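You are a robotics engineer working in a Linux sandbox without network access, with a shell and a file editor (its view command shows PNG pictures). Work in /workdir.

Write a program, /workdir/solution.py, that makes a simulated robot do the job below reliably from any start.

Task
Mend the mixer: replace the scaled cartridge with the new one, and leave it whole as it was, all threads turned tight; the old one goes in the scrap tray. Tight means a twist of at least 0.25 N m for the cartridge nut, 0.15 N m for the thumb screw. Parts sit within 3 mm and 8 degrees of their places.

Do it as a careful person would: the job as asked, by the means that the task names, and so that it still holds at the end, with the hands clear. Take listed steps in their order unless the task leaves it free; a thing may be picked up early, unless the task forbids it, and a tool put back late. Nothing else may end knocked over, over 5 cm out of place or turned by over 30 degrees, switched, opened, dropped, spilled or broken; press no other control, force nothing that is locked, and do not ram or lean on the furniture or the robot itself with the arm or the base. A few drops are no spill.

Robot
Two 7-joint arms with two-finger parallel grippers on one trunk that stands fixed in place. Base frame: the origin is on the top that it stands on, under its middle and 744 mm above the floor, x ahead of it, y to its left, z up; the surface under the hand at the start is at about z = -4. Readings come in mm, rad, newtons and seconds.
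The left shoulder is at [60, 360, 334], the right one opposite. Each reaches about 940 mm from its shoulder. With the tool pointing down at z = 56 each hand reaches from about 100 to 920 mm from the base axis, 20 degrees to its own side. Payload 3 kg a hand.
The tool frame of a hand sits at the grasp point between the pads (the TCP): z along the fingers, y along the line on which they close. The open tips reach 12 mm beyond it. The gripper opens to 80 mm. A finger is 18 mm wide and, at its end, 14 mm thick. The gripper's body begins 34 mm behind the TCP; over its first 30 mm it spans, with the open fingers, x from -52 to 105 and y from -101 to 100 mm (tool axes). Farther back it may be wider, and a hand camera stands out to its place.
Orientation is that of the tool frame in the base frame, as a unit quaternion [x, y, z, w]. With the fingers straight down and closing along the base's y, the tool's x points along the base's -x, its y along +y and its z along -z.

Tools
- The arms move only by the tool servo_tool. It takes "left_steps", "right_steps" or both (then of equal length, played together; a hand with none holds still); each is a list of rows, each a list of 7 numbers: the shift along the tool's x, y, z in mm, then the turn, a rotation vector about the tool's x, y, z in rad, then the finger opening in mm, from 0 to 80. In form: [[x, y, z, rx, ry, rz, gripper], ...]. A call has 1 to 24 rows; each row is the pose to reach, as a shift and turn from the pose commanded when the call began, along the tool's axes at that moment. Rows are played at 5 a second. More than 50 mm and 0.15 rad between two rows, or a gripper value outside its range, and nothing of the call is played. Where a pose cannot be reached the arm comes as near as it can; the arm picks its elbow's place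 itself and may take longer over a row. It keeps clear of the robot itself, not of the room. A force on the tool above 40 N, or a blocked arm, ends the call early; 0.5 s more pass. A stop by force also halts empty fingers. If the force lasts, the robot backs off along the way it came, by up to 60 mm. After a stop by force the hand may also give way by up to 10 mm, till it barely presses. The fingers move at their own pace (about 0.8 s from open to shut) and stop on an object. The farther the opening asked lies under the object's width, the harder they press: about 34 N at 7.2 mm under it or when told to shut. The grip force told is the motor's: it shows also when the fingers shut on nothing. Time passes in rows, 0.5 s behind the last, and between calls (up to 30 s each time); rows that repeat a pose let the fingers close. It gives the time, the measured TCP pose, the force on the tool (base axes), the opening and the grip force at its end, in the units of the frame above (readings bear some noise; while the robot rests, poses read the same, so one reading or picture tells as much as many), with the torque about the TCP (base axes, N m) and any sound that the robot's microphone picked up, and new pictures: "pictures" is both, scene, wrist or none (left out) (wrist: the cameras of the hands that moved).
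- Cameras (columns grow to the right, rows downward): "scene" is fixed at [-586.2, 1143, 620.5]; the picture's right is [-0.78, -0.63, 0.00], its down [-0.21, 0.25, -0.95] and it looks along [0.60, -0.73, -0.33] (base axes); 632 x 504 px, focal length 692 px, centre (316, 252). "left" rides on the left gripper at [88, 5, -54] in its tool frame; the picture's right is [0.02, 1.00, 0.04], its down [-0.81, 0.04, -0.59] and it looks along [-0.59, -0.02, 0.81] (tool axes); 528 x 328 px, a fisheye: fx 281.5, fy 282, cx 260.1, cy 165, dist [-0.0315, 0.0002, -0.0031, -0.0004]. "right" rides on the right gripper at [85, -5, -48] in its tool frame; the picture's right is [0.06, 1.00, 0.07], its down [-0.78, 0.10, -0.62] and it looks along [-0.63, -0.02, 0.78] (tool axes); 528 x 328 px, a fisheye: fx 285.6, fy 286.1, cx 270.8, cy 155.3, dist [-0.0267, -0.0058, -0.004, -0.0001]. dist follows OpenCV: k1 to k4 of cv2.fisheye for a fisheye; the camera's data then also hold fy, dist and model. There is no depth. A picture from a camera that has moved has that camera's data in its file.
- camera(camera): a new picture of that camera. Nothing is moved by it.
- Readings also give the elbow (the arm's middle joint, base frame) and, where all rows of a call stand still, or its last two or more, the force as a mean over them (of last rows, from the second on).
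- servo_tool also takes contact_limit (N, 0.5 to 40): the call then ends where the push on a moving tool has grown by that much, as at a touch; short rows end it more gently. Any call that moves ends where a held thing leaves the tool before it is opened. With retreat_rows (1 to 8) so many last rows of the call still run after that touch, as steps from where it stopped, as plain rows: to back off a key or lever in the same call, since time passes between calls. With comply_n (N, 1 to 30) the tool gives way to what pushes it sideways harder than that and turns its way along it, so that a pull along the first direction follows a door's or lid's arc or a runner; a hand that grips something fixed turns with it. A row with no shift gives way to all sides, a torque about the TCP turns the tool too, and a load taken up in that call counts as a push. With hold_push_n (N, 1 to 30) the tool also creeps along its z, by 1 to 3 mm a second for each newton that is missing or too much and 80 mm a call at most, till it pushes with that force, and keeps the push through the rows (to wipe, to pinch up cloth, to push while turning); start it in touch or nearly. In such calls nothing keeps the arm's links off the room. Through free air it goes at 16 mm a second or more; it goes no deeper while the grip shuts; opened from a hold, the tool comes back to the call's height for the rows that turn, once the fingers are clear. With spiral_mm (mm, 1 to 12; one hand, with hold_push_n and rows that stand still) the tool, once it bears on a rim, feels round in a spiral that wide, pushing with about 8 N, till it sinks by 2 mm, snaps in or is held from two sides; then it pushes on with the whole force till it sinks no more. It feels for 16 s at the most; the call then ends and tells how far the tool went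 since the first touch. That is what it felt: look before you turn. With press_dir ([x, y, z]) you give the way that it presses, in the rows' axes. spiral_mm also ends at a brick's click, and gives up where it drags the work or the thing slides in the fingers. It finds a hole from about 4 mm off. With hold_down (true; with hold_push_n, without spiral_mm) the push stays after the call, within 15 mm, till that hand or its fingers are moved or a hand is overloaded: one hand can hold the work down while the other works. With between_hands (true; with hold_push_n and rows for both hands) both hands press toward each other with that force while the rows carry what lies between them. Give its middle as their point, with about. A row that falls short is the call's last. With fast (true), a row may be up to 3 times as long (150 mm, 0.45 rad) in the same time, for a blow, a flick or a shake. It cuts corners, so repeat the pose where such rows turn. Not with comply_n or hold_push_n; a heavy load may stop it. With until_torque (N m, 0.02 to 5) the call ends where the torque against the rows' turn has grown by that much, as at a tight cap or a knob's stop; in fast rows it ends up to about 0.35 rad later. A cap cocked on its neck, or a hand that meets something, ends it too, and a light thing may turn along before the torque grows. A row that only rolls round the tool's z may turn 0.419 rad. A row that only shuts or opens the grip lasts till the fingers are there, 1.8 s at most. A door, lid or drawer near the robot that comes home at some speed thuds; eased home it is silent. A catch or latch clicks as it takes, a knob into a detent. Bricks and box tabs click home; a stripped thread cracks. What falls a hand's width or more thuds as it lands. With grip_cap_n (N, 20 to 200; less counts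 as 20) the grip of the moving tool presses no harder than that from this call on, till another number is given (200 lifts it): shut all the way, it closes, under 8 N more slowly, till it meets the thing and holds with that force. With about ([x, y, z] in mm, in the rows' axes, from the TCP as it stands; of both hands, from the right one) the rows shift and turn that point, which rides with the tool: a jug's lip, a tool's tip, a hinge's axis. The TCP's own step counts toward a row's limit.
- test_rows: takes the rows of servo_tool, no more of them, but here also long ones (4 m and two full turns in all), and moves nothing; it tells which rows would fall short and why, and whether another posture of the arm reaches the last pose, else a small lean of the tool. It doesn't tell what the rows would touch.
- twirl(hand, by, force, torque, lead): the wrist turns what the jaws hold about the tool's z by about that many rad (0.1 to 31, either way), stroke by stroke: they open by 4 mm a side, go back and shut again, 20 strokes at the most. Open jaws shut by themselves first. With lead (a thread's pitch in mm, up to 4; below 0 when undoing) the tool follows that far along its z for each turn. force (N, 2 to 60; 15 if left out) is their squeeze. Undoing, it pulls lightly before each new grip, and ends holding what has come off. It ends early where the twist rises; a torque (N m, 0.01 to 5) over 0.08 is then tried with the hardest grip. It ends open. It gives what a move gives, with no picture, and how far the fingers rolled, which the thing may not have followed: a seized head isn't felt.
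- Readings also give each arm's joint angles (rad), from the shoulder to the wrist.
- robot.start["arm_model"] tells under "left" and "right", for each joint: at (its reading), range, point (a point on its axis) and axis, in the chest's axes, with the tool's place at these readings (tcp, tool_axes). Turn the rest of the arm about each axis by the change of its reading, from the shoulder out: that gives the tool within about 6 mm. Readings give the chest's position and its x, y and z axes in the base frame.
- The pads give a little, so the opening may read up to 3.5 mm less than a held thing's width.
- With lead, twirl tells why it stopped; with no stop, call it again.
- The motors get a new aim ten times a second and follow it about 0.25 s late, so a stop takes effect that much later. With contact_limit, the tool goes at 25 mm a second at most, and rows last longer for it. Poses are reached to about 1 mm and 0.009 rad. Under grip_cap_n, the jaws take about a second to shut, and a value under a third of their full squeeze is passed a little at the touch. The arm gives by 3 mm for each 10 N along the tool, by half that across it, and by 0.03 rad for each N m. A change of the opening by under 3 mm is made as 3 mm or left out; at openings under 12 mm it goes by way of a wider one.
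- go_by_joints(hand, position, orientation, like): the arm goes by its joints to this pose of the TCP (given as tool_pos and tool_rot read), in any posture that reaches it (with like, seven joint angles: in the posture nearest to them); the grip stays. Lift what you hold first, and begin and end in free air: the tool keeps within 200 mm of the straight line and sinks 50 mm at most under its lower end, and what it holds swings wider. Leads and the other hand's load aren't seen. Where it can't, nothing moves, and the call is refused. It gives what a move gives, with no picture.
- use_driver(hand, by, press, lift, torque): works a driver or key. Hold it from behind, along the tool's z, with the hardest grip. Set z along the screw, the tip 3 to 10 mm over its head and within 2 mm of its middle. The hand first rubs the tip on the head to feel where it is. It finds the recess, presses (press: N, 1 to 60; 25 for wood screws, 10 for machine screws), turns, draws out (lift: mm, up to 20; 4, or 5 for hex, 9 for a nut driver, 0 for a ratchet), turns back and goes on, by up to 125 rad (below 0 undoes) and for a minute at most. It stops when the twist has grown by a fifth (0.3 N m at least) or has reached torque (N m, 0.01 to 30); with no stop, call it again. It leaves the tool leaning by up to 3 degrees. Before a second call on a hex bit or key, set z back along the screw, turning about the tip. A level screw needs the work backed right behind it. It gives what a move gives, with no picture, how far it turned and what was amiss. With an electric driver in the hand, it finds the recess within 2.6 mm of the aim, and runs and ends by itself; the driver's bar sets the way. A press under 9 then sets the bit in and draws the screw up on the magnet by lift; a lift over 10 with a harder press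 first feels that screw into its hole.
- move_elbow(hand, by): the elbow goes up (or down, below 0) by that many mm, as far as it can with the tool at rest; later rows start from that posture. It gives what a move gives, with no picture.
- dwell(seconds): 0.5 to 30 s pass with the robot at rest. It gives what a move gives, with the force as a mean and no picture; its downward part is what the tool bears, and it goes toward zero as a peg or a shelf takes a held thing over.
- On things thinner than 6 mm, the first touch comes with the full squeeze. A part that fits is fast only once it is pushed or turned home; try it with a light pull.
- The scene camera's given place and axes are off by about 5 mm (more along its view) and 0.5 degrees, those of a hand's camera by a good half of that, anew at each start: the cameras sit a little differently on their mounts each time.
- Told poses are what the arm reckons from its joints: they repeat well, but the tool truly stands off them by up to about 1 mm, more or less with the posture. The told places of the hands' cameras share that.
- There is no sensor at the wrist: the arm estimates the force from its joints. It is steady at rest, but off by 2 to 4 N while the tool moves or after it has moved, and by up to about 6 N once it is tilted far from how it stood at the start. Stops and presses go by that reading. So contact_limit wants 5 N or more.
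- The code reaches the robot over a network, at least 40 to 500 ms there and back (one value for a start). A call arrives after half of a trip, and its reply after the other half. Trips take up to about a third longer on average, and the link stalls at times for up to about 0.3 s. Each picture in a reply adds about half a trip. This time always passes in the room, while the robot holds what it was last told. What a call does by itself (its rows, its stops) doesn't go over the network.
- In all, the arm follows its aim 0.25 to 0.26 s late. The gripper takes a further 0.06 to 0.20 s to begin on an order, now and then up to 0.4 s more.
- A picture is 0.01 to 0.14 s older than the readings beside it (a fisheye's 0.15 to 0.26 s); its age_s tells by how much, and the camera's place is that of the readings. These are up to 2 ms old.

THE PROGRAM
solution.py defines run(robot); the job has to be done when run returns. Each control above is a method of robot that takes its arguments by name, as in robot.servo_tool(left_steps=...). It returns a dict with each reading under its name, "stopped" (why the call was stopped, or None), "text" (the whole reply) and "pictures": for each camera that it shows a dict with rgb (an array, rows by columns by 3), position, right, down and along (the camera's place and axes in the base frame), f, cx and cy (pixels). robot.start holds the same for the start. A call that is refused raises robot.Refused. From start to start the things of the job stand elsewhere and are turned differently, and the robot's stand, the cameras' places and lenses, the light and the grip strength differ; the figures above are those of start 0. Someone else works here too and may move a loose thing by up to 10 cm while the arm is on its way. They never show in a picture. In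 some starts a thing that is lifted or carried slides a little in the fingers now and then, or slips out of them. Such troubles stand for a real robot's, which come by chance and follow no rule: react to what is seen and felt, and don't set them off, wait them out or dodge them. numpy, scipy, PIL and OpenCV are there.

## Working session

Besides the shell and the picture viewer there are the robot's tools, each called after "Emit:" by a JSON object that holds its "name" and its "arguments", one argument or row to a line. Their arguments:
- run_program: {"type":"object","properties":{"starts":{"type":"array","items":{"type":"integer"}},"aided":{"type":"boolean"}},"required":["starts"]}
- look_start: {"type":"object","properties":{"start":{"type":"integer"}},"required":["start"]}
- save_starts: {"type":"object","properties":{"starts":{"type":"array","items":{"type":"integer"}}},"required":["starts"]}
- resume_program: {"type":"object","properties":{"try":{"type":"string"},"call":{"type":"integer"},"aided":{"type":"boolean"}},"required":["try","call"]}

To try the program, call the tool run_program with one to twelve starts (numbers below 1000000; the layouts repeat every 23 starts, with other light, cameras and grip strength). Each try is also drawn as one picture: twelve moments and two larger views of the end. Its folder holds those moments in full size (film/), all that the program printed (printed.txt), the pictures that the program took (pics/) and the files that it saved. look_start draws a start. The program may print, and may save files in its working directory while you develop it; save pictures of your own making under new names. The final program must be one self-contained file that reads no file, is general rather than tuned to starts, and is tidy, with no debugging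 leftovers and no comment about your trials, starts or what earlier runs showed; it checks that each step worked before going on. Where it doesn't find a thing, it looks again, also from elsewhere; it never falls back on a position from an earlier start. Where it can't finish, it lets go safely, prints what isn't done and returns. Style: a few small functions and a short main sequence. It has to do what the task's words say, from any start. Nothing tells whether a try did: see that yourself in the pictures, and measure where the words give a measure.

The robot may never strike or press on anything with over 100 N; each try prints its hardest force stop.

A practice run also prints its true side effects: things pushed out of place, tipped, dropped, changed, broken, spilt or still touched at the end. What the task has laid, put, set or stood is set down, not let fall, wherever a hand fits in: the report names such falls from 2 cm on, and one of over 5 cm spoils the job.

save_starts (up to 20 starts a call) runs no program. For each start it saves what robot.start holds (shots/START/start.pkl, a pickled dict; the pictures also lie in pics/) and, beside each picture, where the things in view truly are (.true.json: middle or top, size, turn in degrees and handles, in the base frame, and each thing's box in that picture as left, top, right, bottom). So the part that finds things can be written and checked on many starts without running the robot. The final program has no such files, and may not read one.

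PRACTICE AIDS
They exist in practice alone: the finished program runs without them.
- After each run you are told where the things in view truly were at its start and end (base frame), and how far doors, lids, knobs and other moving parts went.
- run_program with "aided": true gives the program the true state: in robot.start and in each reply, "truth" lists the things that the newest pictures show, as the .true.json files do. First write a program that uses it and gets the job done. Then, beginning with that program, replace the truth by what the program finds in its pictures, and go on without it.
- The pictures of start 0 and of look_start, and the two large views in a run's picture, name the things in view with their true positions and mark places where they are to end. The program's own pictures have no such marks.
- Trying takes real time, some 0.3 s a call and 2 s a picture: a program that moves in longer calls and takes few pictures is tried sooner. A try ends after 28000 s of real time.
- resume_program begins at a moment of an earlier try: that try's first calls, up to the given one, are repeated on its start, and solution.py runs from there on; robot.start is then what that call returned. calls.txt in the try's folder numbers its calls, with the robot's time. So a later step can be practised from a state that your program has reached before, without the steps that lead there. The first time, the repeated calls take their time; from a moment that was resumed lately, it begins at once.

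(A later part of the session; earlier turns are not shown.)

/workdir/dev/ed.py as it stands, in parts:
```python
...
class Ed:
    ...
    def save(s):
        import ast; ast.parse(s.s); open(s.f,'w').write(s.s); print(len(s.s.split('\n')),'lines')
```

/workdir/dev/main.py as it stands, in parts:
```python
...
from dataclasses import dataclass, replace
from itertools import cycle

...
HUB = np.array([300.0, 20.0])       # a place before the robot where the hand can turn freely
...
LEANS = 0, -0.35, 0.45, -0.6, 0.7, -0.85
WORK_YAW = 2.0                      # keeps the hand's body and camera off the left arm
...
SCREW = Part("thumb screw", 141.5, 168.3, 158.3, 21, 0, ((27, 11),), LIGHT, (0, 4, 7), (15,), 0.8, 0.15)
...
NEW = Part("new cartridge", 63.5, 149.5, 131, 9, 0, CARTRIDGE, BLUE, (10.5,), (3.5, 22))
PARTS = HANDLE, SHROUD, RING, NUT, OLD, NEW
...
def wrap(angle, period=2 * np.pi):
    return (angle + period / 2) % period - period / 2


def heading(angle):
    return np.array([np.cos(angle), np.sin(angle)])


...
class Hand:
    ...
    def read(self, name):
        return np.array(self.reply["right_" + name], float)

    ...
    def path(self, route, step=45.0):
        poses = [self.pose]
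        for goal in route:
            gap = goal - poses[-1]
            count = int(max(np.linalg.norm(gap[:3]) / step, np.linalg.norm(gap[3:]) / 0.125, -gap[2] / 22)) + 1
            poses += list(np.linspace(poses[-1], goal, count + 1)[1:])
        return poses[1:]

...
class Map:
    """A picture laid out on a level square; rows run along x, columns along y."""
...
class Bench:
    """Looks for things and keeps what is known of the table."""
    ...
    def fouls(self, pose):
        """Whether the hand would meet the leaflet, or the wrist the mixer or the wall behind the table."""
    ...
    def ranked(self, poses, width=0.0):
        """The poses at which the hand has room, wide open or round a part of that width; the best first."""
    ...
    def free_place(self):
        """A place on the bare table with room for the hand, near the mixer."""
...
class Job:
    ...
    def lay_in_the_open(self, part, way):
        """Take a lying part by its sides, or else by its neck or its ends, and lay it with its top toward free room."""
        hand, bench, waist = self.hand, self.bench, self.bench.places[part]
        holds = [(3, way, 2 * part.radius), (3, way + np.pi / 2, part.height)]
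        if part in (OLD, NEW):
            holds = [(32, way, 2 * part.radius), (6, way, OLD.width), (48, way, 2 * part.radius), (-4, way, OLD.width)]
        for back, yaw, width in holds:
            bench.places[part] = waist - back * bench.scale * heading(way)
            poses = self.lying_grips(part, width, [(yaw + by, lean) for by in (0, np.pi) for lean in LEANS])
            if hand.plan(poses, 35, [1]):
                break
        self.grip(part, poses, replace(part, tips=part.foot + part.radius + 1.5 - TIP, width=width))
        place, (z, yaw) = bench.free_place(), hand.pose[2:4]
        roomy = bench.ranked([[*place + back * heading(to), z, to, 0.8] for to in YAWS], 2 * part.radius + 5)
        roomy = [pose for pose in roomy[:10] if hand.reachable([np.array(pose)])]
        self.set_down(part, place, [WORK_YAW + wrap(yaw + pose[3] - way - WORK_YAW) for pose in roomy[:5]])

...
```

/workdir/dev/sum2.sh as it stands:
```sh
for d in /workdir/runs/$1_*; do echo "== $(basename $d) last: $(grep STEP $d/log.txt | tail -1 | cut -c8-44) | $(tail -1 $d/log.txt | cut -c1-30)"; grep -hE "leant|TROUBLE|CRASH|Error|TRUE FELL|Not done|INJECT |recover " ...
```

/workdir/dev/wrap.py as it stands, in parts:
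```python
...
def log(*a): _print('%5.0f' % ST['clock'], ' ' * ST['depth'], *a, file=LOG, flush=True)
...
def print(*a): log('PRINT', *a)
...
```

View /tmp/a.png

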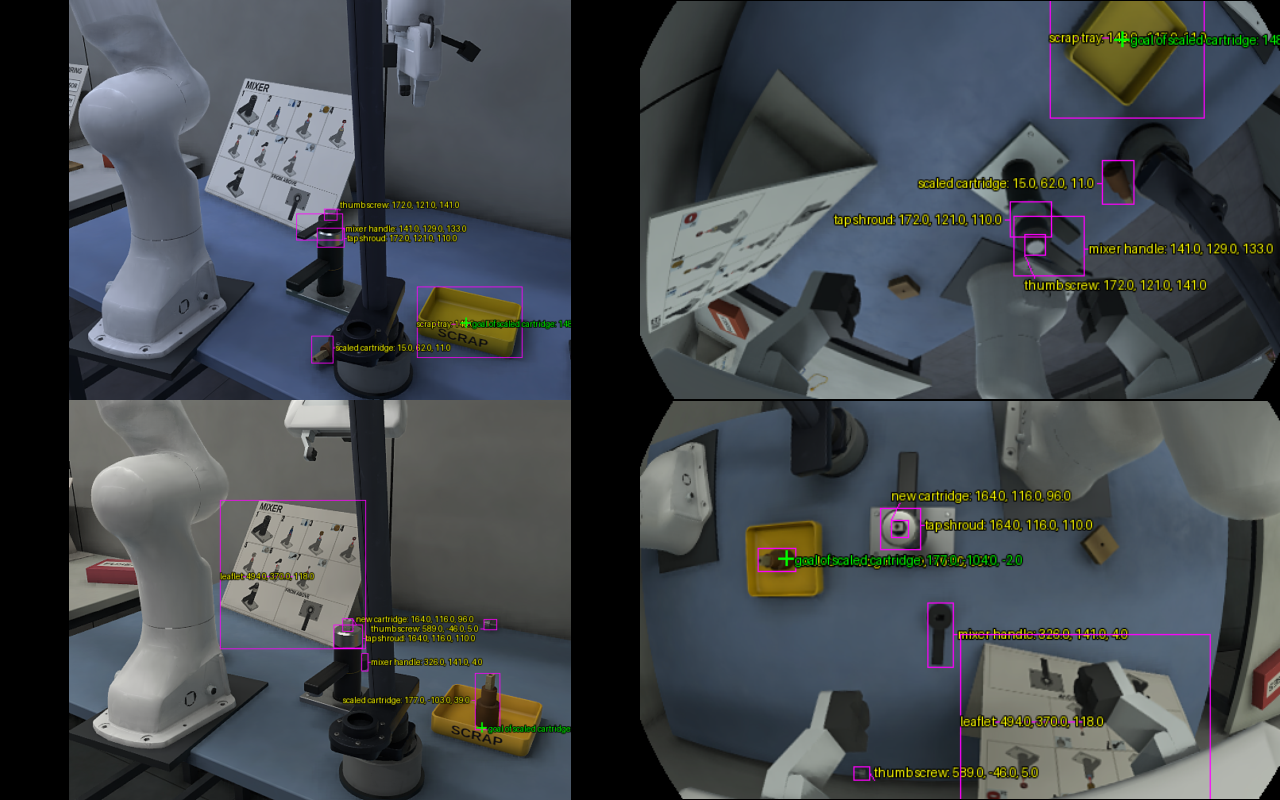

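```bash
cd /workdir; sed -n '/STEP 9 /,/STEP 10/p' runs/110_start529/log.txt | cut -c1-150 | head -30; echo; sed -n '/STEP 9 /,/STEP 10/p' runs/106_start513/log.txt | cut -c1-150 | head -14; echo; for f in runs/0[5-9]*/log.txt runs/1*/log.txt; do grep -H "tests [0-9][0-9][0-9]" $f | cut -c6-110; done | tail -24
```

```text
  478  STEP 9 refit new cartridge call 280
  478    find new cartridge, [28.5 95.0], 79.85
  486      -> ([28.2 95.2], {}) 
  486    bar_angle -> 2.30 
  496       unwind 
  500       TROUBLE in approach no way to reach it [300.1 20.6 330.1 2.00 -0.00] open 37.5 call 877  row 8, 9, 10, 11, 12, 13, 14, 15, 16, 17 (row 8: 
  500  PRINT refit new cartridge: no way to reach it
  500  recover new cartridge
  713    find new cartridge, [28.2 95.2], 79.85
  725      -> ([28.4 95.2], {}) 
  725    bar_angle -> 2.30 
  757       ELBOW [118.9, -279.0, 645.0] [-0.03, 0.187, 1.604, 2.4, -0.309, 1.012, -0.101]
  760       RAISE [192.2, -286.0, 623.1] -> [178.9, -287.0, 629.2] [-0.079, 0.4, 1.698]
  764       ELBOW [174.1, -296.1, 633.0] [-0.155, 0.379, 1.761, 2.522, -0.634, 0.768, -1.621]
  764       RAISE [256.1, -287.9, 585.0] -> [174.1, -296.1, 633.0] [-0.155, 0.379, 1.761]
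  767      approach -> [28.4 95.2 57.4 4.20 0.00] tests 33
  783     lower -> -0.40 
  787    find new cartridge, [360.0 -124.0], 79.85
  787      unwind 
  800      -> ([359.6 -124.4], {}) 
  800    bar_angle -> 0.09 
  832    STOP stopped in row 15 (right hand): the force on the tool passed its limit at 40 N (the readings are from after the stop); t
  832   lower -> 0.99 
  843    lower -> 0.64 
  846    lower -> 0.54 
  846   feel -> 0.54 
  846  STEP 10 refit cartridge nut call 988

  427  STEP 9 refit new cartridge call 273
  427    find new cartridge, [36.0 201.5], 86.53
  439      -> ([25.9 201.5], {}) 
  439    bar_angle -> 0.45 
  492       unwind 
  832      approach -> [25.9 201.5 60.6 1.80 0.00] tests 1605
  847     lower -> 9.22 
  850    find new cartridge, [376.0 -172.0], 86.53
  857      -> ([376.4 -172.4], {}) 
  857    bar_angle -> 0.68 
  885   lower -> 0.37 
  896    lower -> 1.00 
  898    lower -> 1.00 
  899   feel -> 1.00 

052_start211/log.txt:  468      approach -> [210.0 325.1 54.6 2.80 -0.60] tests 128
055_start236/log.txt:  410      approach -> [237.8 344.1 60.3 -0.80 0.45] tests 317
055_start237/log.txt:  699      approach -> [26.4 201.5 60.6 1.80 0.00] tests 405
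056_start122/log.txt:  551      approach -> [26.0 200.8 60.4 1.80 0.00] tests 405
056_start130/log.txt:  400      approach -> [235.2 287.1 57.1 2.00 0.00] tests 155
062_start257/log.txt:  485      approach -> [209.8 325.9 55.0 2.80 -0.60] tests 132
062_start260/log.txt:  429      approach -> [26.2 200.8 60.1 1.20 -0.35] tests 121
066_start257/log.txt:  543      approach -> [209.9 325.4 54.7 2.80 -0.60] tests 135
068_start303/log.txt:  485      approach -> [210.0 325.9 54.9 2.80 -0.60] tests 130
068_start305/log.txt:  471      approach -> [237.4 344.2 60.5 -0.80 0.45] tests 297
072_start306/log.txt:  568      approach -> [26.4 201.1 60.8 1.80 0.00] tests 1331
074_start314/log.txt:  678      approach -> [236.1 287.6 57.8 2.00 0.00] tests 125
074_start316/log.txt:  766      approach -> [-4.25 135.5 51.2 1.00 0.45] tests 161
074_start329/log.txt:  742      approach -> [26.2 201.5 60.5 1.80 0.00] tests 1343
076_start306/log.txt:  540      approach -> [26.2 201.4 60.6 1.80 0.00] tests 1331
088_start418/log.txt:  505      approach -> [209.5 325.6 54.9 2.60 -0.85] tests 369
088_start420/log.txt:  477      approach -> [238.1 344.6 60.1 -0.80 0.45] tests 114
088_start421/log.txt:  449      approach -> [25.0 201.1 60.3 1.20 -0.35] tests 148
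090_start510/log.txt:  469      approach -> [210.0 325.5 55.0 2.60 -0.60] tests 366
106_start512/log.txt:  450      approach -> [237.8 344.6 60.2 2.00 -0.35] tests 373
106_start513/log.txt:  832      approach -> [25.9 201.5 60.6 1.80 0.00] tests 1605
106_start516/log.txt:  736      approach -> [327.3 117.7 19.6 1.00 0.00] tests 648
110_start533/log.txt:  731      approach -> [210.2 325.2 54.2 3.00 -0.35] tests 524
110_start535/log.txt:  435      approach -> [237.8 344.8 60.3 -0.80 0.45] tests 109
```

```bash
cd /workdir; cp dev/main.py solution.py; awk 'length>120{print FNR": "length}' solution.py; wc -l solution.py; grep -nE "tell\(|open\(|pickle|truth|print\(" solution.py; diff dev/main_v15.py solution.py
```

```text
987 solution.py
785:            return self.lay_in_the_open(part, way)
790:    def lay_in_the_open(self, part, way):
962:                print(f"{action.__name__} {part.name}: {trouble}")
987:        print("Not done:", ", ".join(f"{step.__name__} {part.name}" for step, part in steps))
109a110,117
> def wrist_joint(pose):
>     """Points along the arm's wrist joint, which lies behind the hand and out toward the elbow."""
>     along = tool_axes(*pose[3:])[:, 2]
>     hinge = np.cross([*RIGHT_BASE, 600] - pose[:3], along)
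>     hinge /= np.linalg.norm(hinge)
>     return pose[:3] - 207 * along + 88 * np.cross(along, hinge) + np.outer(range(-80, 81, 40), hinge)
> 
> 
126c134
<         self.fouls = None       # tells whether a pose would meet the leaflet or the wall
---
>         self.fouls = None       # tells whether the hand or the wrist would meet something at a pose
459c467
<         """Whether the hand would meet the leaflet, or the wrist the wall behind the table."""
---
>         """Whether the hand would meet the leaflet, or the wrist the mixer or the wall behind the table."""
465c473,474
<         return np.any(hand[:, 2] < self.leaflet[tuple(cells.T)]) or pose[0] - 400 * axes[0, 2] > self.wall - 60
---
>         return (np.any(hand[:, 2] < self.leaflet[tuple(cells.T)]) or pose[0] - 400 * axes[0, 2] > self.wall - 60
>                 or np.linalg.norm(wrist_joint(pose) - [*self.axis, self.level(NEW.top)], axis=1).min() < 60)
858,864c867
<             push = 22 if part is NEW else 10
<             if hand.lower(pose, push) > 13:
<                 hand.play([[0, 0, 0, 0, 0, 0, 0]] * 2, hold_push_n=10, spiral_mm=4)
<                 hand.resync()
<                 if hand.lower(np.array([*hand.pose[:2], *pose[2:]]), push) > 13:
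<                     raise Trouble("it does not go on")
<             self.release()
---
>             self.put_on(pose, 22 if part is NEW else 10, 13)
868a872,897
>     def put_on(self, pose, push, leeway):
>         """Lower the held part to its place and let go; feel round for the way if it is stopped too high."""
>         hand = self.hand
>         if hand.lower(pose, push) > leeway:
>             hand.play([[0, 0, 0, 0, 0, 0, 0]] * 2, hold_push_n=10, spiral_mm=4)
>             hand.resync()
>             if hand.lower(np.array([*hand.pose[:2], *pose[2:]]), push) > leeway:
>                 raise Trouble("it does not go on")
>         self.release()
> 
>     def centre_screw(self):
>         """If the screw is caught in the handle beside its hole, twist it free and put it in."""
>         hand, bench, pose = self.hand, self.bench, self.seat(SCREW)
>         for _ in range(3):
>             sight = bench.find(SCREW, bench.axis, bench.level(NEW.top + SCREW.height))
>             if not sight or not 2 < np.linalg.norm(sight[0] - bench.axis) < 14:
>                 return
>             self.straddle([pose + [*sight[0] - bench.axis, 5, 0, 0]], SCREW.width)
>             self.shut_on(SCREW)
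>             for side in (-1.4, 1.4, 0) * 5:
>                 hand.rise(0.9)
>                 hand.roll(WORK_YAW + side)
>             hand.move(raised(pose, 18), step=4)
>             self.put_on(pose, 8, 2.5)
>         raise Trouble("the screw does not go into its hole")
> 
871a901,902
>         if part is HANDLE:
>             self.centre_screw()
```

Emit:
{"name": "run_program", "arguments": {
  "starts": [536,537,538,539,540,541,542,543,544,545,546,547]
}}

```text
start 536: the program ran to its end; ended at 906 s after 746 calls; force stops 0; side effects: none; picture: runs/111_start536/film.png
truly, at the start (base frame, mm): new cartridge middle [26.0, 201.0, 40.0], turned 26.0 degrees; mixer handle middle [132.0, 98.0, 150.0], turned -104.0 degrees; tap shroud middle [167.0, 90.0, 125.0], turned -104.0 degrees; thumb screw middle [167.0, 90.0, 160.0], turned 38.0 degrees; scrap top [145.0, -144.0, -2.0], turned -104.0 degrees; leaflet middle [483.0, 373.0, 135.0], turned -91.0 degrees
truly, at the end (base frame, mm): new cartridge middle [167.0, 90.0, 109.0], turned -103.0 degrees; mixer handle middle [132.0, 98.0, 150.0], turned -103.0 degrees; tap shroud middle [167.0, 90.0, 125.0], turned -103.0 degrees; thumb screw middle [167.0, 90.0, 160.0], turned -118.0 degrees; scaled cartridge middle [147.0, -148.0, 44.0], turned -13.0 degrees; scrap top [145.0, -144.0, -2.0], turned -104.0 degrees; scrap tray middle [145.0, -144.0, 10.0], turned -104.0 degrees

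start 537: the program ran to its end; ended at 1133 s after 672 calls; force stops 0; side effects: none; picture: runs/111_start537/film.png
truly, at the start (base frame, mm): new cartridge middle [219.0, 264.0, 40.0], turned -146.0 degrees; mixer handle middle [137.0, 132.0, 137.0], turned -102.0 degrees; tap shroud middle [168.0, 125.0, 115.0], turned -102.0 degrees; thumb screw middle [168.0, 125.0, 147.0], turned -147.0 degrees; scrap top [157.0, -104.0, 3.0], turned -89.0 degrees; leaflet middle [489.0, 303.0, 125.0], turned -106.0 degrees; screw rest middle [205.0, 411.0, 23.0], turned -103.0 degrees
truly, at the end (base frame, mm): new cartridge middle [168.0, 125.0, 101.0], turned -103.0 degrees; mixer handle middle [137.0, 132.0, 138.0], turned -103.0 degrees; tap shroud middle [168.0, 125.0, 115.0], turned -102.0 degrees; thumb screw middle [168.0, 125.0, 146.0], turned -63.0 degrees; scaled cartridge middle [160.0, -105.0, 44.0], turned -22.0 degrees; scrap top [157.0, -104.0, 3.0], turned -89.0 degrees; scrap tray middle [157.0, -104.0, 13.0], turned -89.0 degrees
refit limiter ring: the fingers did not find the part

start 538: the program ran to its end; ended at 939 s after 687 calls; force stops 0; side effects: none; picture: runs/111_start538/film.png
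truly, at the start (base frame, mm): new cartridge middle [149.0, 230.0, 36.0], turned -137.0 degrees; mixer handle middle [141.0, 92.0, 131.0], turned -90.0 degrees; tap shroud middle [173.0, 92.0, 110.0], turned -90.0 degrees; thumb screw middle [173.0, 92.0, 142.0], turned 39.0 degrees; scrap top [203.0, -118.0, -1.0], turned -103.0 degrees; leaflet middle [420.0, 367.0, 117.0], turned -109.0 degrees; screw rest middle [207.0, 318.0, 19.0], turned 164.0 degrees; scrap tray middle [203.0, -118.0, 10.0], turned -103.0 degrees
truly, at the end (base frame, mm): new cartridge middle [173.0, 92.0, 96.0], turned 89.0 degrees; mixer handle middle [141.0, 92.0, 133.0], turned -91.0 degrees; tap shroud middle [173.0, 92.0, 110.0], turned -91.0 degrees; thumb screw middle [173.0, 92.0, 141.0], turned -56.0 degrees; scaled cartridge middle [204.0, -118.0, 39.0], turned -10.0 degrees; scrap top [203.0, -118.0, -1.0], turned -103.0 degrees; scrap tray middle [203.0, -118.0, 10.0], turned -103.0 degrees

start 539: the program ran to its end; ended at 948 s after 573 calls; force stops 0; side effects: none; picture: runs/111_start539/film.png
truly, at the start (base frame, mm): new cartridge middle [172.0, 165.0, 41.0], turned 127.0 degrees; mixer handle middle [156.0, -1.0, 146.0], turned -91.0 degrees; tap shroud middle [191.0, -2.0, 123.0], turned -91.0 degrees; thumb screw middle [191.0, -2.0, 158.0], turned -139.0 degrees; scrap top [227.0, -224.0, 0.0], turned -105.0 degrees; leaflet middle [532.0, 179.0, 121.0], turned -87.0 degrees
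truly, at the end (base frame, mm): new cartridge middle [191.0, -2.0, 107.0], turned 89.0 degrees; mixer handle middle [155.0, -1.0, 148.0], turned -91.0 degrees; tap shroud middle [191.0, -2.0, 123.0], turned -92.0 degrees; thumb screw middle [191.0, -2.0, 157.0], turned 16.0 degrees; scaled cartridge middle [229.0, -222.0, 44.0], turned -51.0 degrees; scrap top [227.0, -224.0, 0.0], turned -105.0 degrees; scrap tray middle [227.0, -224.0, 10.0], turned -105.0 degrees

start 540: the program ran to its end; ended at 1009 s after 680 calls; force stops 0; side effects: none; picture: runs/111_start540/film.png
truly, at the start (base frame, mm): new cartridge middle [338.0, 270.0, 33.0], turned -133.0 degrees; mixer handle middle [117.0, 191.0, 132.0], turned -84.0 degrees; tap shroud middle [149.0, 194.0, 110.0], turned -84.0 degrees; thumb screw middle [149.0, 194.0, 143.0], turned -149.0 degrees; scrap top [207.0, -20.0, -5.0], turned -103.0 degrees; leaflet middle [387.0, 569.0, 135.0], turned -79.0 degrees
truly, at the end (base frame, mm): new cartridge middle [149.0, 194.0, 95.0], turned 96.0 degrees; mixer handle middle [116.0, 190.0, 133.0], turned -84.0 degrees; tap shroud middle [149.0, 194.0, 110.0], turned -80.0 degrees; thumb screw middle [149.0, 194.0, 142.0], turned -12.0 degrees; scaled cartridge middle [204.0, -23.0, 37.0], turned 11.0 degrees; scrap top [207.0, -20.0, -5.0], turned -103.0 degrees; scrap tray middle [207.0, -20.0, 5.0], turned -103.0 degrees

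start 541: the program ran to its end; ended at 980 s after 611 calls; force stops 0; side effects: none; picture: runs/111_start541/film.png
truly, at the start (base frame, mm): new cartridge middle [315.0, 112.0, 41.0], turned -82.0 degrees; mixer handle middle [168.0, 124.0, 152.0], turned -104.0 degrees; tap shroud middle [203.0, 116.0, 126.0], turned -104.0 degrees; thumb screw middle [203.0, 116.0, 161.0], turned -104.0 degrees; scrap top [168.0, -102.0, -1.0], turned -105.0 degrees; leaflet middle [531.0, 282.0, 132.0], turned -100.0 degrees; screw rest middle [326.0, 451.0, 22.0], turned -122.0 degrees
truly, at the end (base frame, mm): new cartridge middle [203.0, 116.0, 110.0], turned -104.0 degrees; mixer handle middle [168.0, 125.0, 152.0], turned -104.0 degrees; tap shroud middle [203.0, 116.0, 126.0], turned -103.0 degrees; thumb screw middle [203.0, 116.0, 161.0], turned 88.0 degrees; scaled cartridge middle [168.0, -103.0, 45.0], turned -23.0 degrees; scrap top [168.0, -102.0, -1.0], turned -105.0 degrees; scrap tray middle [168.0, -102.0, 10.0], turned -105.0 degrees

start 542: the program ran to its end; ended at 845 s after 580 calls; force stops 0; side effects: none; picture: runs/111_start542/film.png
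truly, at the start (base frame, mm): new cartridge middle [132.0, 188.0, 37.0], turned 134.0 degrees; mixer handle middle [144.0, -2.0, 134.0], turned -96.0 degrees; tap shroud middle [176.0, -5.0, 112.0], turned -96.0 degrees; thumb screw middle [176.0, -5.0, 144.0], turned 103.0 degrees; scrap top [183.0, -233.0, 0.0], turned -105.0 degrees; leaflet middle [461.0, 360.0, 130.0], turned -90.0 degrees; scrap tray middle [183.0, -233.0, 11.0], turned -105.0 degrees
truly, at the end (base frame, mm): mixer handle middle [144.0, -1.0, 135.0], turned -96.0 degrees; scaled cartridge middle [183.0, -234.0, 41.0], turned -61.0 degrees; scrap top [183.0, -233.0, 0.0], turned -105.0 degrees; scrap tray middle [183.0, -233.0, 11.0], turned -105.0 degrees

start 543: the program ran to its end; ended at 873 s after 603 calls; force stops 0; side effects: none; picture: runs/111_start543/film.png
truly, at the start (base frame, mm): new cartridge middle [84.0, 172.0, 35.0], turned -12.0 degrees; mixer handle middle [105.0, 117.0, 130.0], turned -104.0 degrees; tap shroud middle [135.0, 109.0, 109.0], turned -104.0 degrees; thumb screw middle [135.0, 109.0, 140.0], turned -162.0 degrees; leaflet middle [421.0, 410.0, 129.0], turned -111.0 degrees; screw rest middle [207.0, 385.0, 4.0], turned -94.0 degrees
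truly, at the end (base frame, mm): mixer handle middle [105.0, 117.0, 131.0], turned -105.0 degrees; tap shroud middle [135.0, 109.0, 109.0], turned -104.0 degrees; thumb screw middle [135.0, 109.0, 139.0], turned 60.0 degrees; scaled cartridge middle [91.0, -143.0, 39.0], turned -1.0 degrees; scrap tray middle [89.0, -146.0, 11.0], turned -104.0 degrees

start 544: the program ran to its end; ended at 1084 s after 623 calls; force stops 0; side effects: none; picture: runs/111_start544/film.png
truly, at the start (base frame, mm): new cartridge middle [236.0, 287.0, 37.0], turned -3.0 degrees; mixer handle middle [152.0, 108.0, 144.0], turned -92.0 degrees; tap shroud middle [187.0, 107.0, 120.0], turned -92.0 degrees; thumb screw middle [187.0, 107.0, 156.0], turned -86.0 degrees; scrap top [209.0, -114.0, -5.0], turned -79.0 degrees; leaflet middle [472.0, 389.0, 127.0], turned -104.0 degrees
truly, at the end (base frame, mm): new cartridge middle [188.0, 107.0, 104.0], turned 88.0 degrees; mixer handle middle [152.0, 108.0, 145.0], turned -92.0 degrees; tap shroud middle [187.0, 107.0, 120.0], turned -92.0 degrees; thumb screw middle [187.0, 107.0, 155.0], turned 73.0 degrees; scaled cartridge middle [207.0, -115.0, 41.0], turned 0.0 degrees; scrap tray middle [209.0, -114.0, 6.0], turned -79.0 degrees

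start 545: the program ran to its end; ended at 1090 s after 588 calls; force stops 0; side effects: none; picture: runs/111_start545/film.png
truly, at the start (base frame, mm): new cartridge middle [96.0, 155.0, 37.0], turned 40.0 degrees; mixer handle middle [142.0, 102.0, 146.0], turned -104.0 degrees; tap shroud middle [177.0, 93.0, 122.0], turned -104.0 degrees; thumb screw middle [177.0, 93.0, 159.0], turned -84.0 degrees; scrap top [126.0, -152.0, -5.0], turned -124.0 degrees; leaflet middle [524.0, 403.0, 121.0], turned -108.0 degrees; screw rest middle [217.0, 347.0, 2.0], turned -65.0 degrees
truly, at the end (base frame, mm): new cartridge middle [178.0, 94.0, 106.0], turned 76.0 degrees; mixer handle middle [142.0, 103.0, 148.0], turned -105.0 degrees; tap shroud middle [177.0, 93.0, 122.0], turned -99.0 degrees; thumb screw middle [177.0, 93.0, 158.0], turned -114.0 degrees; scaled cartridge middle [129.0, -154.0, 41.0], turned -13.0 degrees; scrap top [126.0, -152.0, -5.0], turned -124.0 degrees; scrap tray middle [126.0, -152.0, 5.0], turned -124.0 degrees

start 546: the program ran to its end; ended at 719 s after 614 calls; force stops 0; side effects: none; picture: runs/111_start546/film.png
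truly, at the start (base frame, mm): new cartridge middle [96.0, 170.0, 32.0], turned -23.0 degrees; mixer handle middle [155.0, 62.0, 128.0], turned -101.0 degrees; tap shroud middle [186.0, 57.0, 106.0], turned -101.0 degrees; thumb screw middle [186.0, 57.0, 138.0], turned 66.0 degrees; scrap top [173.0, -145.0, -5.0], turned -103.0 degrees; leaflet middle [507.0, 351.0, 129.0], turned -102.0 degrees; screw rest middle [282.0, 376.0, 15.0], turned -174.0 degrees
truly, at the end (base frame, mm): new cartridge middle [408.0, 117.0, 8.0], turned -130.0 degrees; limiter ring middle [441.0, -80.0, -4.0], turned -100.0 degrees; mixer handle middle [337.0, 4.0, 1.0], turned -94.0 degrees; cartridge nut middle [412.0, -223.0, 0.0], turned -5.0 degrees; tap shroud middle [337.0, -96.0, 3.0], turned -100.0 degrees; thumb screw middle [370.0, 2.0, 9.0], turned 41.0 degrees; scaled cartridge middle [174.0, -145.0, 36.0], turned -20.0 degrees; scrap top [173.0, -145.0, -5.0], turned -103.0 degrees; screw rest middle [282.0, 376.0, 15.0], turned -174.0 degrees; leaflet middle [507.0, 351.0, 129.0], turned -102.0 degrees; scrap tray middle [173.0, -145.0, 6.0], turned -103.0 degrees
refit new cartridge: the held thing left the tool
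refit new cartridge: no way to reach it
refit new cartridge: no way to reach it
refit new cartridge: no way to reach it
refit new cartridge: no way to reach it
Not done: refit new cartridge, refit cartridge nut, tighten cartridge nut, refit limiter ring, refit shroud, refit handle, tighten thumb screw, scrap scaled cartridge

start 547: the program ran to its end; ended at 888 s after 579 calls; force stops 0; side effects: none; picture: runs/111_start547/film.png
truly, at the start (base frame, mm): new cartridge middle [287.0, 307.0, 32.0], turned 17.0 degrees; mixer handle middle [136.0, 147.0, 131.0], turned -100.0 degrees; tap shroud middle [168.0, 141.0, 108.0], turned -100.0 degrees; thumb screw middle [168.0, 141.0, 140.0], turned 60.0 degrees; scrap top [162.0, -74.0, -6.0], turned -85.0 degrees; leaflet middle [517.0, 324.0, 127.0], turned -94.0 degrees; screw rest middle [246.0, 452.0, 0.0], turned -149.0 degrees
truly, at the end (base frame, mm): new cartridge middle [168.0, 142.0, 94.0], turned -100.0 degrees; mixer handle middle [136.0, 147.0, 131.0], turned -100.0 degrees; tap shroud middle [168.0, 141.0, 108.0], turned -98.0 degrees; thumb screw middle [168.0, 141.0, 140.0], turned 54.0 degrees; scaled cartridge middle [162.0, -76.0, 36.0], turned -9.0 degrees; scrap top [162.0, -74.0, -6.0], turned -85.0 degrees; scrap tray middle [162.0, -74.0, 5.0], turned -85.0 degrees
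```

```bash
cd /workdir; python -c "
from PIL import Image
im=Image.new('RGB',(1280,800))
for k,s in enumerate((546,542)): im.paste(Image.open(f'runs/111_start{s}/film.png').crop((0,600,1280,1000)),(0,400*k))
im.save('/tmp/a.png')"; awk '$1>255{printf "%s", ($4=="camera"? " ["$1"]": $4=="test_rows"? " T"$1 : $4=="servo_tool"? "." : "*")}' runs/111_start546/calls.txt | sed -E 's/( T[0-9]+){3,}/ TT/g' | cut -c1-900; ls runs/111_start546/pics | head -14 | tr '\n' ' '
```

```text
....... T263........... [275] T276..... [282] T283.. [286] TT. T292........ T301..... T307..... [313] T314. T316...... T323.. T326.... T331..... [337] T338..... [344] T345...... [352] T353.. [356] T357.......... [368] T369.. [372] T373.. [376] T377... [381] T382..... [388] T389...... [396] T397.. [400] T401.......... [412] T413.. [416] T417.. [420] T421.. [424].. T427.. [430] T431.. [434] T435.. [438] T439... [443] T444..... [450] T451...... [458] T459.. [462] T463.......... [474] T475.. [478] T479.. [482] T483.. [486].. T489.. [492] T493.. [496] T497.. [500] T501... [505] T506..... [512] T513...... [520] T521.. [524] T525.......... [536] T537.. [540] T541.. [544] T545.. [548].. T551.. [554] T555.. [558] T559.. [562] T563... [567] T568..... [574] T575...... [582] T583.. [586] T587.......... [598] T599.. [602] T603.. [606] T607.. [610]....
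000_left.json 000_left.png 000_right.json 000_right.png 000_scene.json 000_scene.png 006_right.json 006_right.png 017_right.json 017_right.png 025_right.json 025_right.png 034_right.json 034_right.png 
```

View /tmp/a.png

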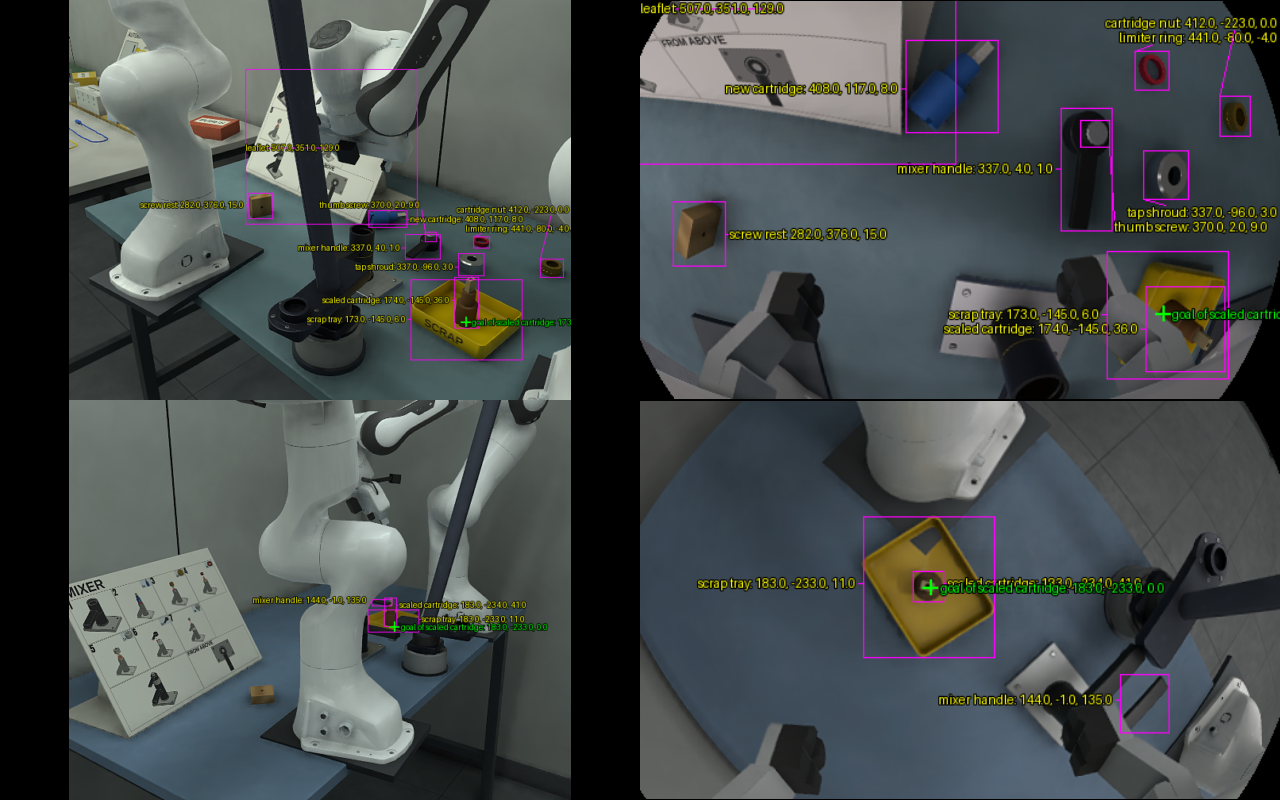

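```bash
cd /workdir; python - <<'E'
s=open('dev/main.py').read()
def rep(a,b):
    global s
    assert s.count(a)==1,a
    s=s.replace(a,b)
rep("from itertools import cycle","from itertools import cycle, product")
rep("        for back, yaw, width in holds:\n","        for skew, (back, yaw, width) in product((0, 0.3, -0.3, 0.6, -0.6), holds):    # the jaws turn it into line\n")
rep("[(yaw + by, lean) for by in (0, np.pi) for lean in LEANS]","[(yaw + skew + by, lean) for by in (0, np.pi) for lean in LEANS]")
rep("wrap(yaw + pose[3] - way - WORK_YAW)","wrap(yaw + pose[3] - way - skew - WORK_YAW)")
open('dev/main.py','w').write(s)
E
awk 'length>120{print FNR": "length}' dev/main.py; cat dev/main.py dev/wrap.py > solution.py; echo "spy(Job, 'lay_in_the_open'); spy(Job, 'shut_on', lambda out, job, *a: ST['step'] in ('refit', 'scrap') and log('gripped', fmt(job.hand.pose), job.hand.held), quiet=True)" >> solution.py
```

```text
(no output)
```

Emit:
{"name": "run_program", "arguments": {
  "starts": [546,520,525]
}}

```text
start 546: the program ran to its end; ended at 805 s after 559 calls; force stops 0; side effects: none; picture: runs/112_start546/film.png
truly, at the start (base frame, mm): new cartridge middle [96.0, 170.0, 32.0], turned -23.0 degrees; mixer handle middle [155.0, 62.0, 128.0], turned -101.0 degrees; tap shroud middle [186.0, 57.0, 106.0], turned -101.0 degrees; thumb screw middle [186.0, 57.0, 138.0], turned 66.0 degrees; scrap top [173.0, -145.0, -5.0], turned -103.0 degrees; leaflet middle [507.0, 351.0, 129.0], turned -102.0 degrees; screw rest middle [282.0, 376.0, 15.0], turned -174.0 degrees
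truly, at the end (base frame, mm): mixer handle middle [155.0, 62.0, 129.0], turned -99.0 degrees; tap shroud middle [186.0, 57.0, 106.0], turned -99.0 degrees; thumb screw middle [186.0, 57.0, 137.0], turned 53.0 degrees; scaled cartridge middle [174.0, -148.0, 36.0], turned -20.0 degrees; scrap top [173.0, -145.0, -5.0], turned -103.0 degrees; scrap tray middle [173.0, -145.0, 6.0], turned -103.0 degrees

start 520: the program ran to its end; ended at 1342 s after 817 calls; force stops 0; side effects: none; picture: runs/112_start520/film.png
truly, at the start (base frame, mm): new cartridge middle [84.0, 172.0, 35.0], turned -12.0 degrees; mixer handle middle [105.0, 117.0, 130.0], turned -104.0 degrees; tap shroud middle [135.0, 109.0, 109.0], turned -104.0 degrees; thumb screw middle [135.0, 109.0, 140.0], turned -162.0 degrees; scrap top [89.0, -146.0, -1.0], turned -104.0 degrees; leaflet middle [421.0, 410.0, 129.0], turned -111.0 degrees; screw rest middle [207.0, 385.0, 4.0], turned -94.0 degrees
truly, at the end (base frame, mm): new cartridge middle [472.0, 67.0, 35.0], turned 15.0 degrees; limiter ring middle [395.0, -11.0, -1.0], turned -101.0 degrees; mixer handle middle [293.0, 67.0, 4.0], turned -106.0 degrees; cartridge nut middle [379.0, -155.0, 4.0], turned -4.0 degrees; tap shroud middle [292.0, -32.0, 6.0], turned -104.0 degrees; thumb screw middle [323.0, 58.0, 13.0], turned 167.0 degrees; scaled cartridge middle [90.0, -148.0, 39.0], turned -3.0 degrees; scrap top [89.0, -146.0, -1.0], turned -104.0 degrees; leaflet middle [421.0, 410.0, 129.0], turned -111.0 degrees; screw rest middle [207.0, 385.0, 4.0], turned -94.0 degrees

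start 525: the program ran to its end; ended at 876 s after 556 calls; force stops 0; side effects: none; picture: runs/112_start525/film.png
truly, at the start (base frame, mm): new cartridge middle [200.0, 229.0, 36.0], turned -17.0 degrees; mixer handle middle [142.0, 129.0, 132.0], turned -104.0 degrees; tap shroud middle [172.0, 121.0, 110.0], turned -104.0 degrees; thumb screw middle [172.0, 121.0, 142.0], turned 155.0 degrees; scrap top [148.0, -117.0, -1.0], turned -96.0 degrees; leaflet middle [546.0, 356.0, 135.0], turned -115.0 degrees; screw rest middle [237.0, 449.0, 5.0], turned -126.0 degrees
truly, at the end (base frame, mm): new cartridge middle [173.0, 121.0, 96.0], turned -105.0 degrees; mixer handle middle [141.0, 129.0, 133.0], turned -105.0 degrees; tap shroud middle [172.0, 121.0, 110.0], turned -104.0 degrees; thumb screw middle [172.0, 121.0, 141.0], turned -66.0 degrees; scaled cartridge middle [147.0, -118.0, 40.0], turned -16.0 degrees; scrap top [148.0, -117.0, -1.0], turned -96.0 degrees; scrap tray middle [148.0, -117.0, 11.0], turned -96.0 degrees
```

```bash
cd /workdir; sh dev/sum2.sh 112; sed -n '/STEP 9 /,/STEP 10/p' runs/112_start546/log.txt | cut -c1-150 | head -48
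```

```text
== 112_start520 last: STEP 10 withdraw new cartridge call 8 |  1342  END
 388 approach SLIP [157.1 85.4 171.2 2.00 -0.00] open 0.0  <cartridge nut>
 667 fetch it cannot be taken up [472.4 67.6 104.2 2.00 -0.00] open 36.2  <new cartridge>
 835 fetch it cannot be taken up [471.9 68.3 104.6 2.00 0.00] open 36.2  <new cartridge>
 1002 fetch it cannot be taken up [471.8 68.0 105.1 2.00 0.00] open 36.2  <new cartridge>
 1169 fetch it cannot be taken up [472.8 68.9 104.8 2.00 -0.00] open 36.2  <new cartridge>
 1338 fetch it cannot be taken up [471.4 67.8 105.0 2.00 -0.00] open 35.8  <new cartridge>
 1342 PRINT Not done: refit new cartridge, refit cartridge nut, tighten cartridge nut, refit limiter ring, ref
== 112_start525 last: STEP 16 scrap scaled cartridge call 5 |   876  END
== 112_start546 last: STEP 16 scrap scaled cartridge call 5 |   805  END
  380  STEP 9 refit new cartridge call 275
  380    find new cartridge, [97.5 159.5], 73.04
  390      -> ([96.0 168.6], {}) 
  390    bar_angle -> 2.71 
  403      approach -> [96.0 168.6 67.7 2.71 0.00] tests 2
  406     gripped [96.0 168.6 67.7 2.71 0.00] 8.2
  420   lower -> 0.82 
  430    lower -> 0.65 
  432    lower -> 0.55 
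  433   feel -> 0.55 
  433  STEP 10 refit cartridge nut call 313
```

```bash
cd /workdir; sed -n '/STEP 9 /,/STEP 10/p' runs/112_start520/log.txt | cut -c1-150 | head -20; cat > /tmp/f.py <<'E'
import sys,pickle,numpy as np,cv2
sys.path.insert(0,'/workdir/dev')
from main import *
import main
def load(f):
    s=pickle.load(open(f,'rb')); b=Bench.__new__(Bench); b.__dict__.update(s['bench'])
    P={p.name:p for p in (SCREW,*PARTS)}; b.places={P[n]:v for n,v in b.places.items()}
    for p in b.pictures: p['log']=np.log(cv2.GaussianBlur(np.float32(p["rgb"]),(0,0),0.8)+8)
    b.floor=Map(b.pictures[0],HUB,-4.0,500,4); b.turned=dict.fromkeys(PARTS,0.0)
    b.hand=type('H',(),dict(load=None,hang=0))(); return b
if __name__=='__main__':
    b=load('runs/112_start520/step09.st'); b.hand.load=NEW; print(b.free_place(), b.wall); b.places[NEW]=np.array([472,68.]); print(b.free_place()); b.hand.load=None
    for yaw in np.arange(-0.8,4.6,0.4):
        p=np.array([472,68,71,yaw,0]); print('%.1f'%yaw,bool(b.ranked([p],9)),[[int(b.fouls(p+[*m*heading(k*np.pi/2),-6,0.05*(-1)**k,0])) for k in range(4)] for m in (6,20)])
    im=np.uint8(np.clip(np.exp(np.mean([np.where(v.shown[...,None],v.colour,4) for v in [Map(p,HUB,-4.,500,4) for p in b.pictures[2:3]]],0))*1.5,0,255))
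    im[b.leaflet>0]=im[b.leaflet>0]//2+np.uint8([100,0,0]); im[b.bare]=im[b.bare]//2+np.uint8([0,70,0])
    for q in [*b.places.values(),b.axis]: cv2.circle(im,tuple(np.int32((q-b.floor.xy[0,0])/4)[::-1].tolist()),3,(255,255,255),-1)
    cv2.imwrite('/tmp/a.png',cv2.resize(im[::-1,::-1,::-1],None,fx=2.5,fy=2.5))
E
python /tmp/f.py
```

```text
  487  STEP 9 refit new cartridge call 288
  487    find new cartridge, [88.5 171.5], 75.67
  497      -> ([84.1 172.0], {}) 
  497    bar_angle -> 2.94 
  521     gripped [84.1 172.0 54.6 1.40 0.00] 20.2
  530     lower -> 0.02 
  534    find new cartridge, [472.0 68.0], 75.67
  543      -> ([471.8 70.8], {}) 
  543    bar_angle -> 0.38 
  558     gripped [471.8 70.8 54.6 2.00 0.00] 20.2
  564     lower -> -0.38 
  568    find new cartridge, [472.0 68.0], 75.67
  576      -> ([473.0 68.5], {}) 
  576    bar_angle -> 0.38 
  591     gripped [473.0 68.5 54.6 2.00 0.00] 20.2
  597     lower -> 0.12 
  601    find new cartridge, [472.0 68.0], 75.67
  610      -> ([472.5 68.9], {}) 
  610    bar_angle -> 0.38 
  624     gripped [472.5 68.9 54.6 2.00 0.00] 20.2
[472.  68.] 620.0
[472.  68.]
-0.8 False [[1, 1, 1, 1], [1, 1, 0, 0]]
-0.4 True [[0, 0, 0, 0], [0, 0, 0, 0]]
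0.0 True [[0, 1, 0, 0], [0, 1, 0, 0]]
0.4 True [[0, 1, 0, 0], [0, 1, 1, 0]]
0.8 True [[0, 0, 0, 0], [0, 1, 0, 0]]
1.2 True [[0, 0, 0, 0], [0, 0, 0, 0]]
1.6 True [[0, 0, 0, 0], [0, 0, 0, 0]]
2.0 True [[0, 0, 0, 0], [0, 0, 0, 0]]
2.4 True [[0, 0, 0, 0], [0, 0, 0, 0]]
2.8 True [[0, 0, 0, 0], [0, 0, 0, 0]]
3.2 True [[0, 1, 0, 0], [0, 1, 0, 0]]
3.6 True [[0, 1, 1, 0], [0, 1, 1, 0]]
4.0 True [[0, 0, 0, 0], [0, 1, 0, 0]]
4.4 True [[0, 0, 1, 0], [0, 0, 1, 0]]
```

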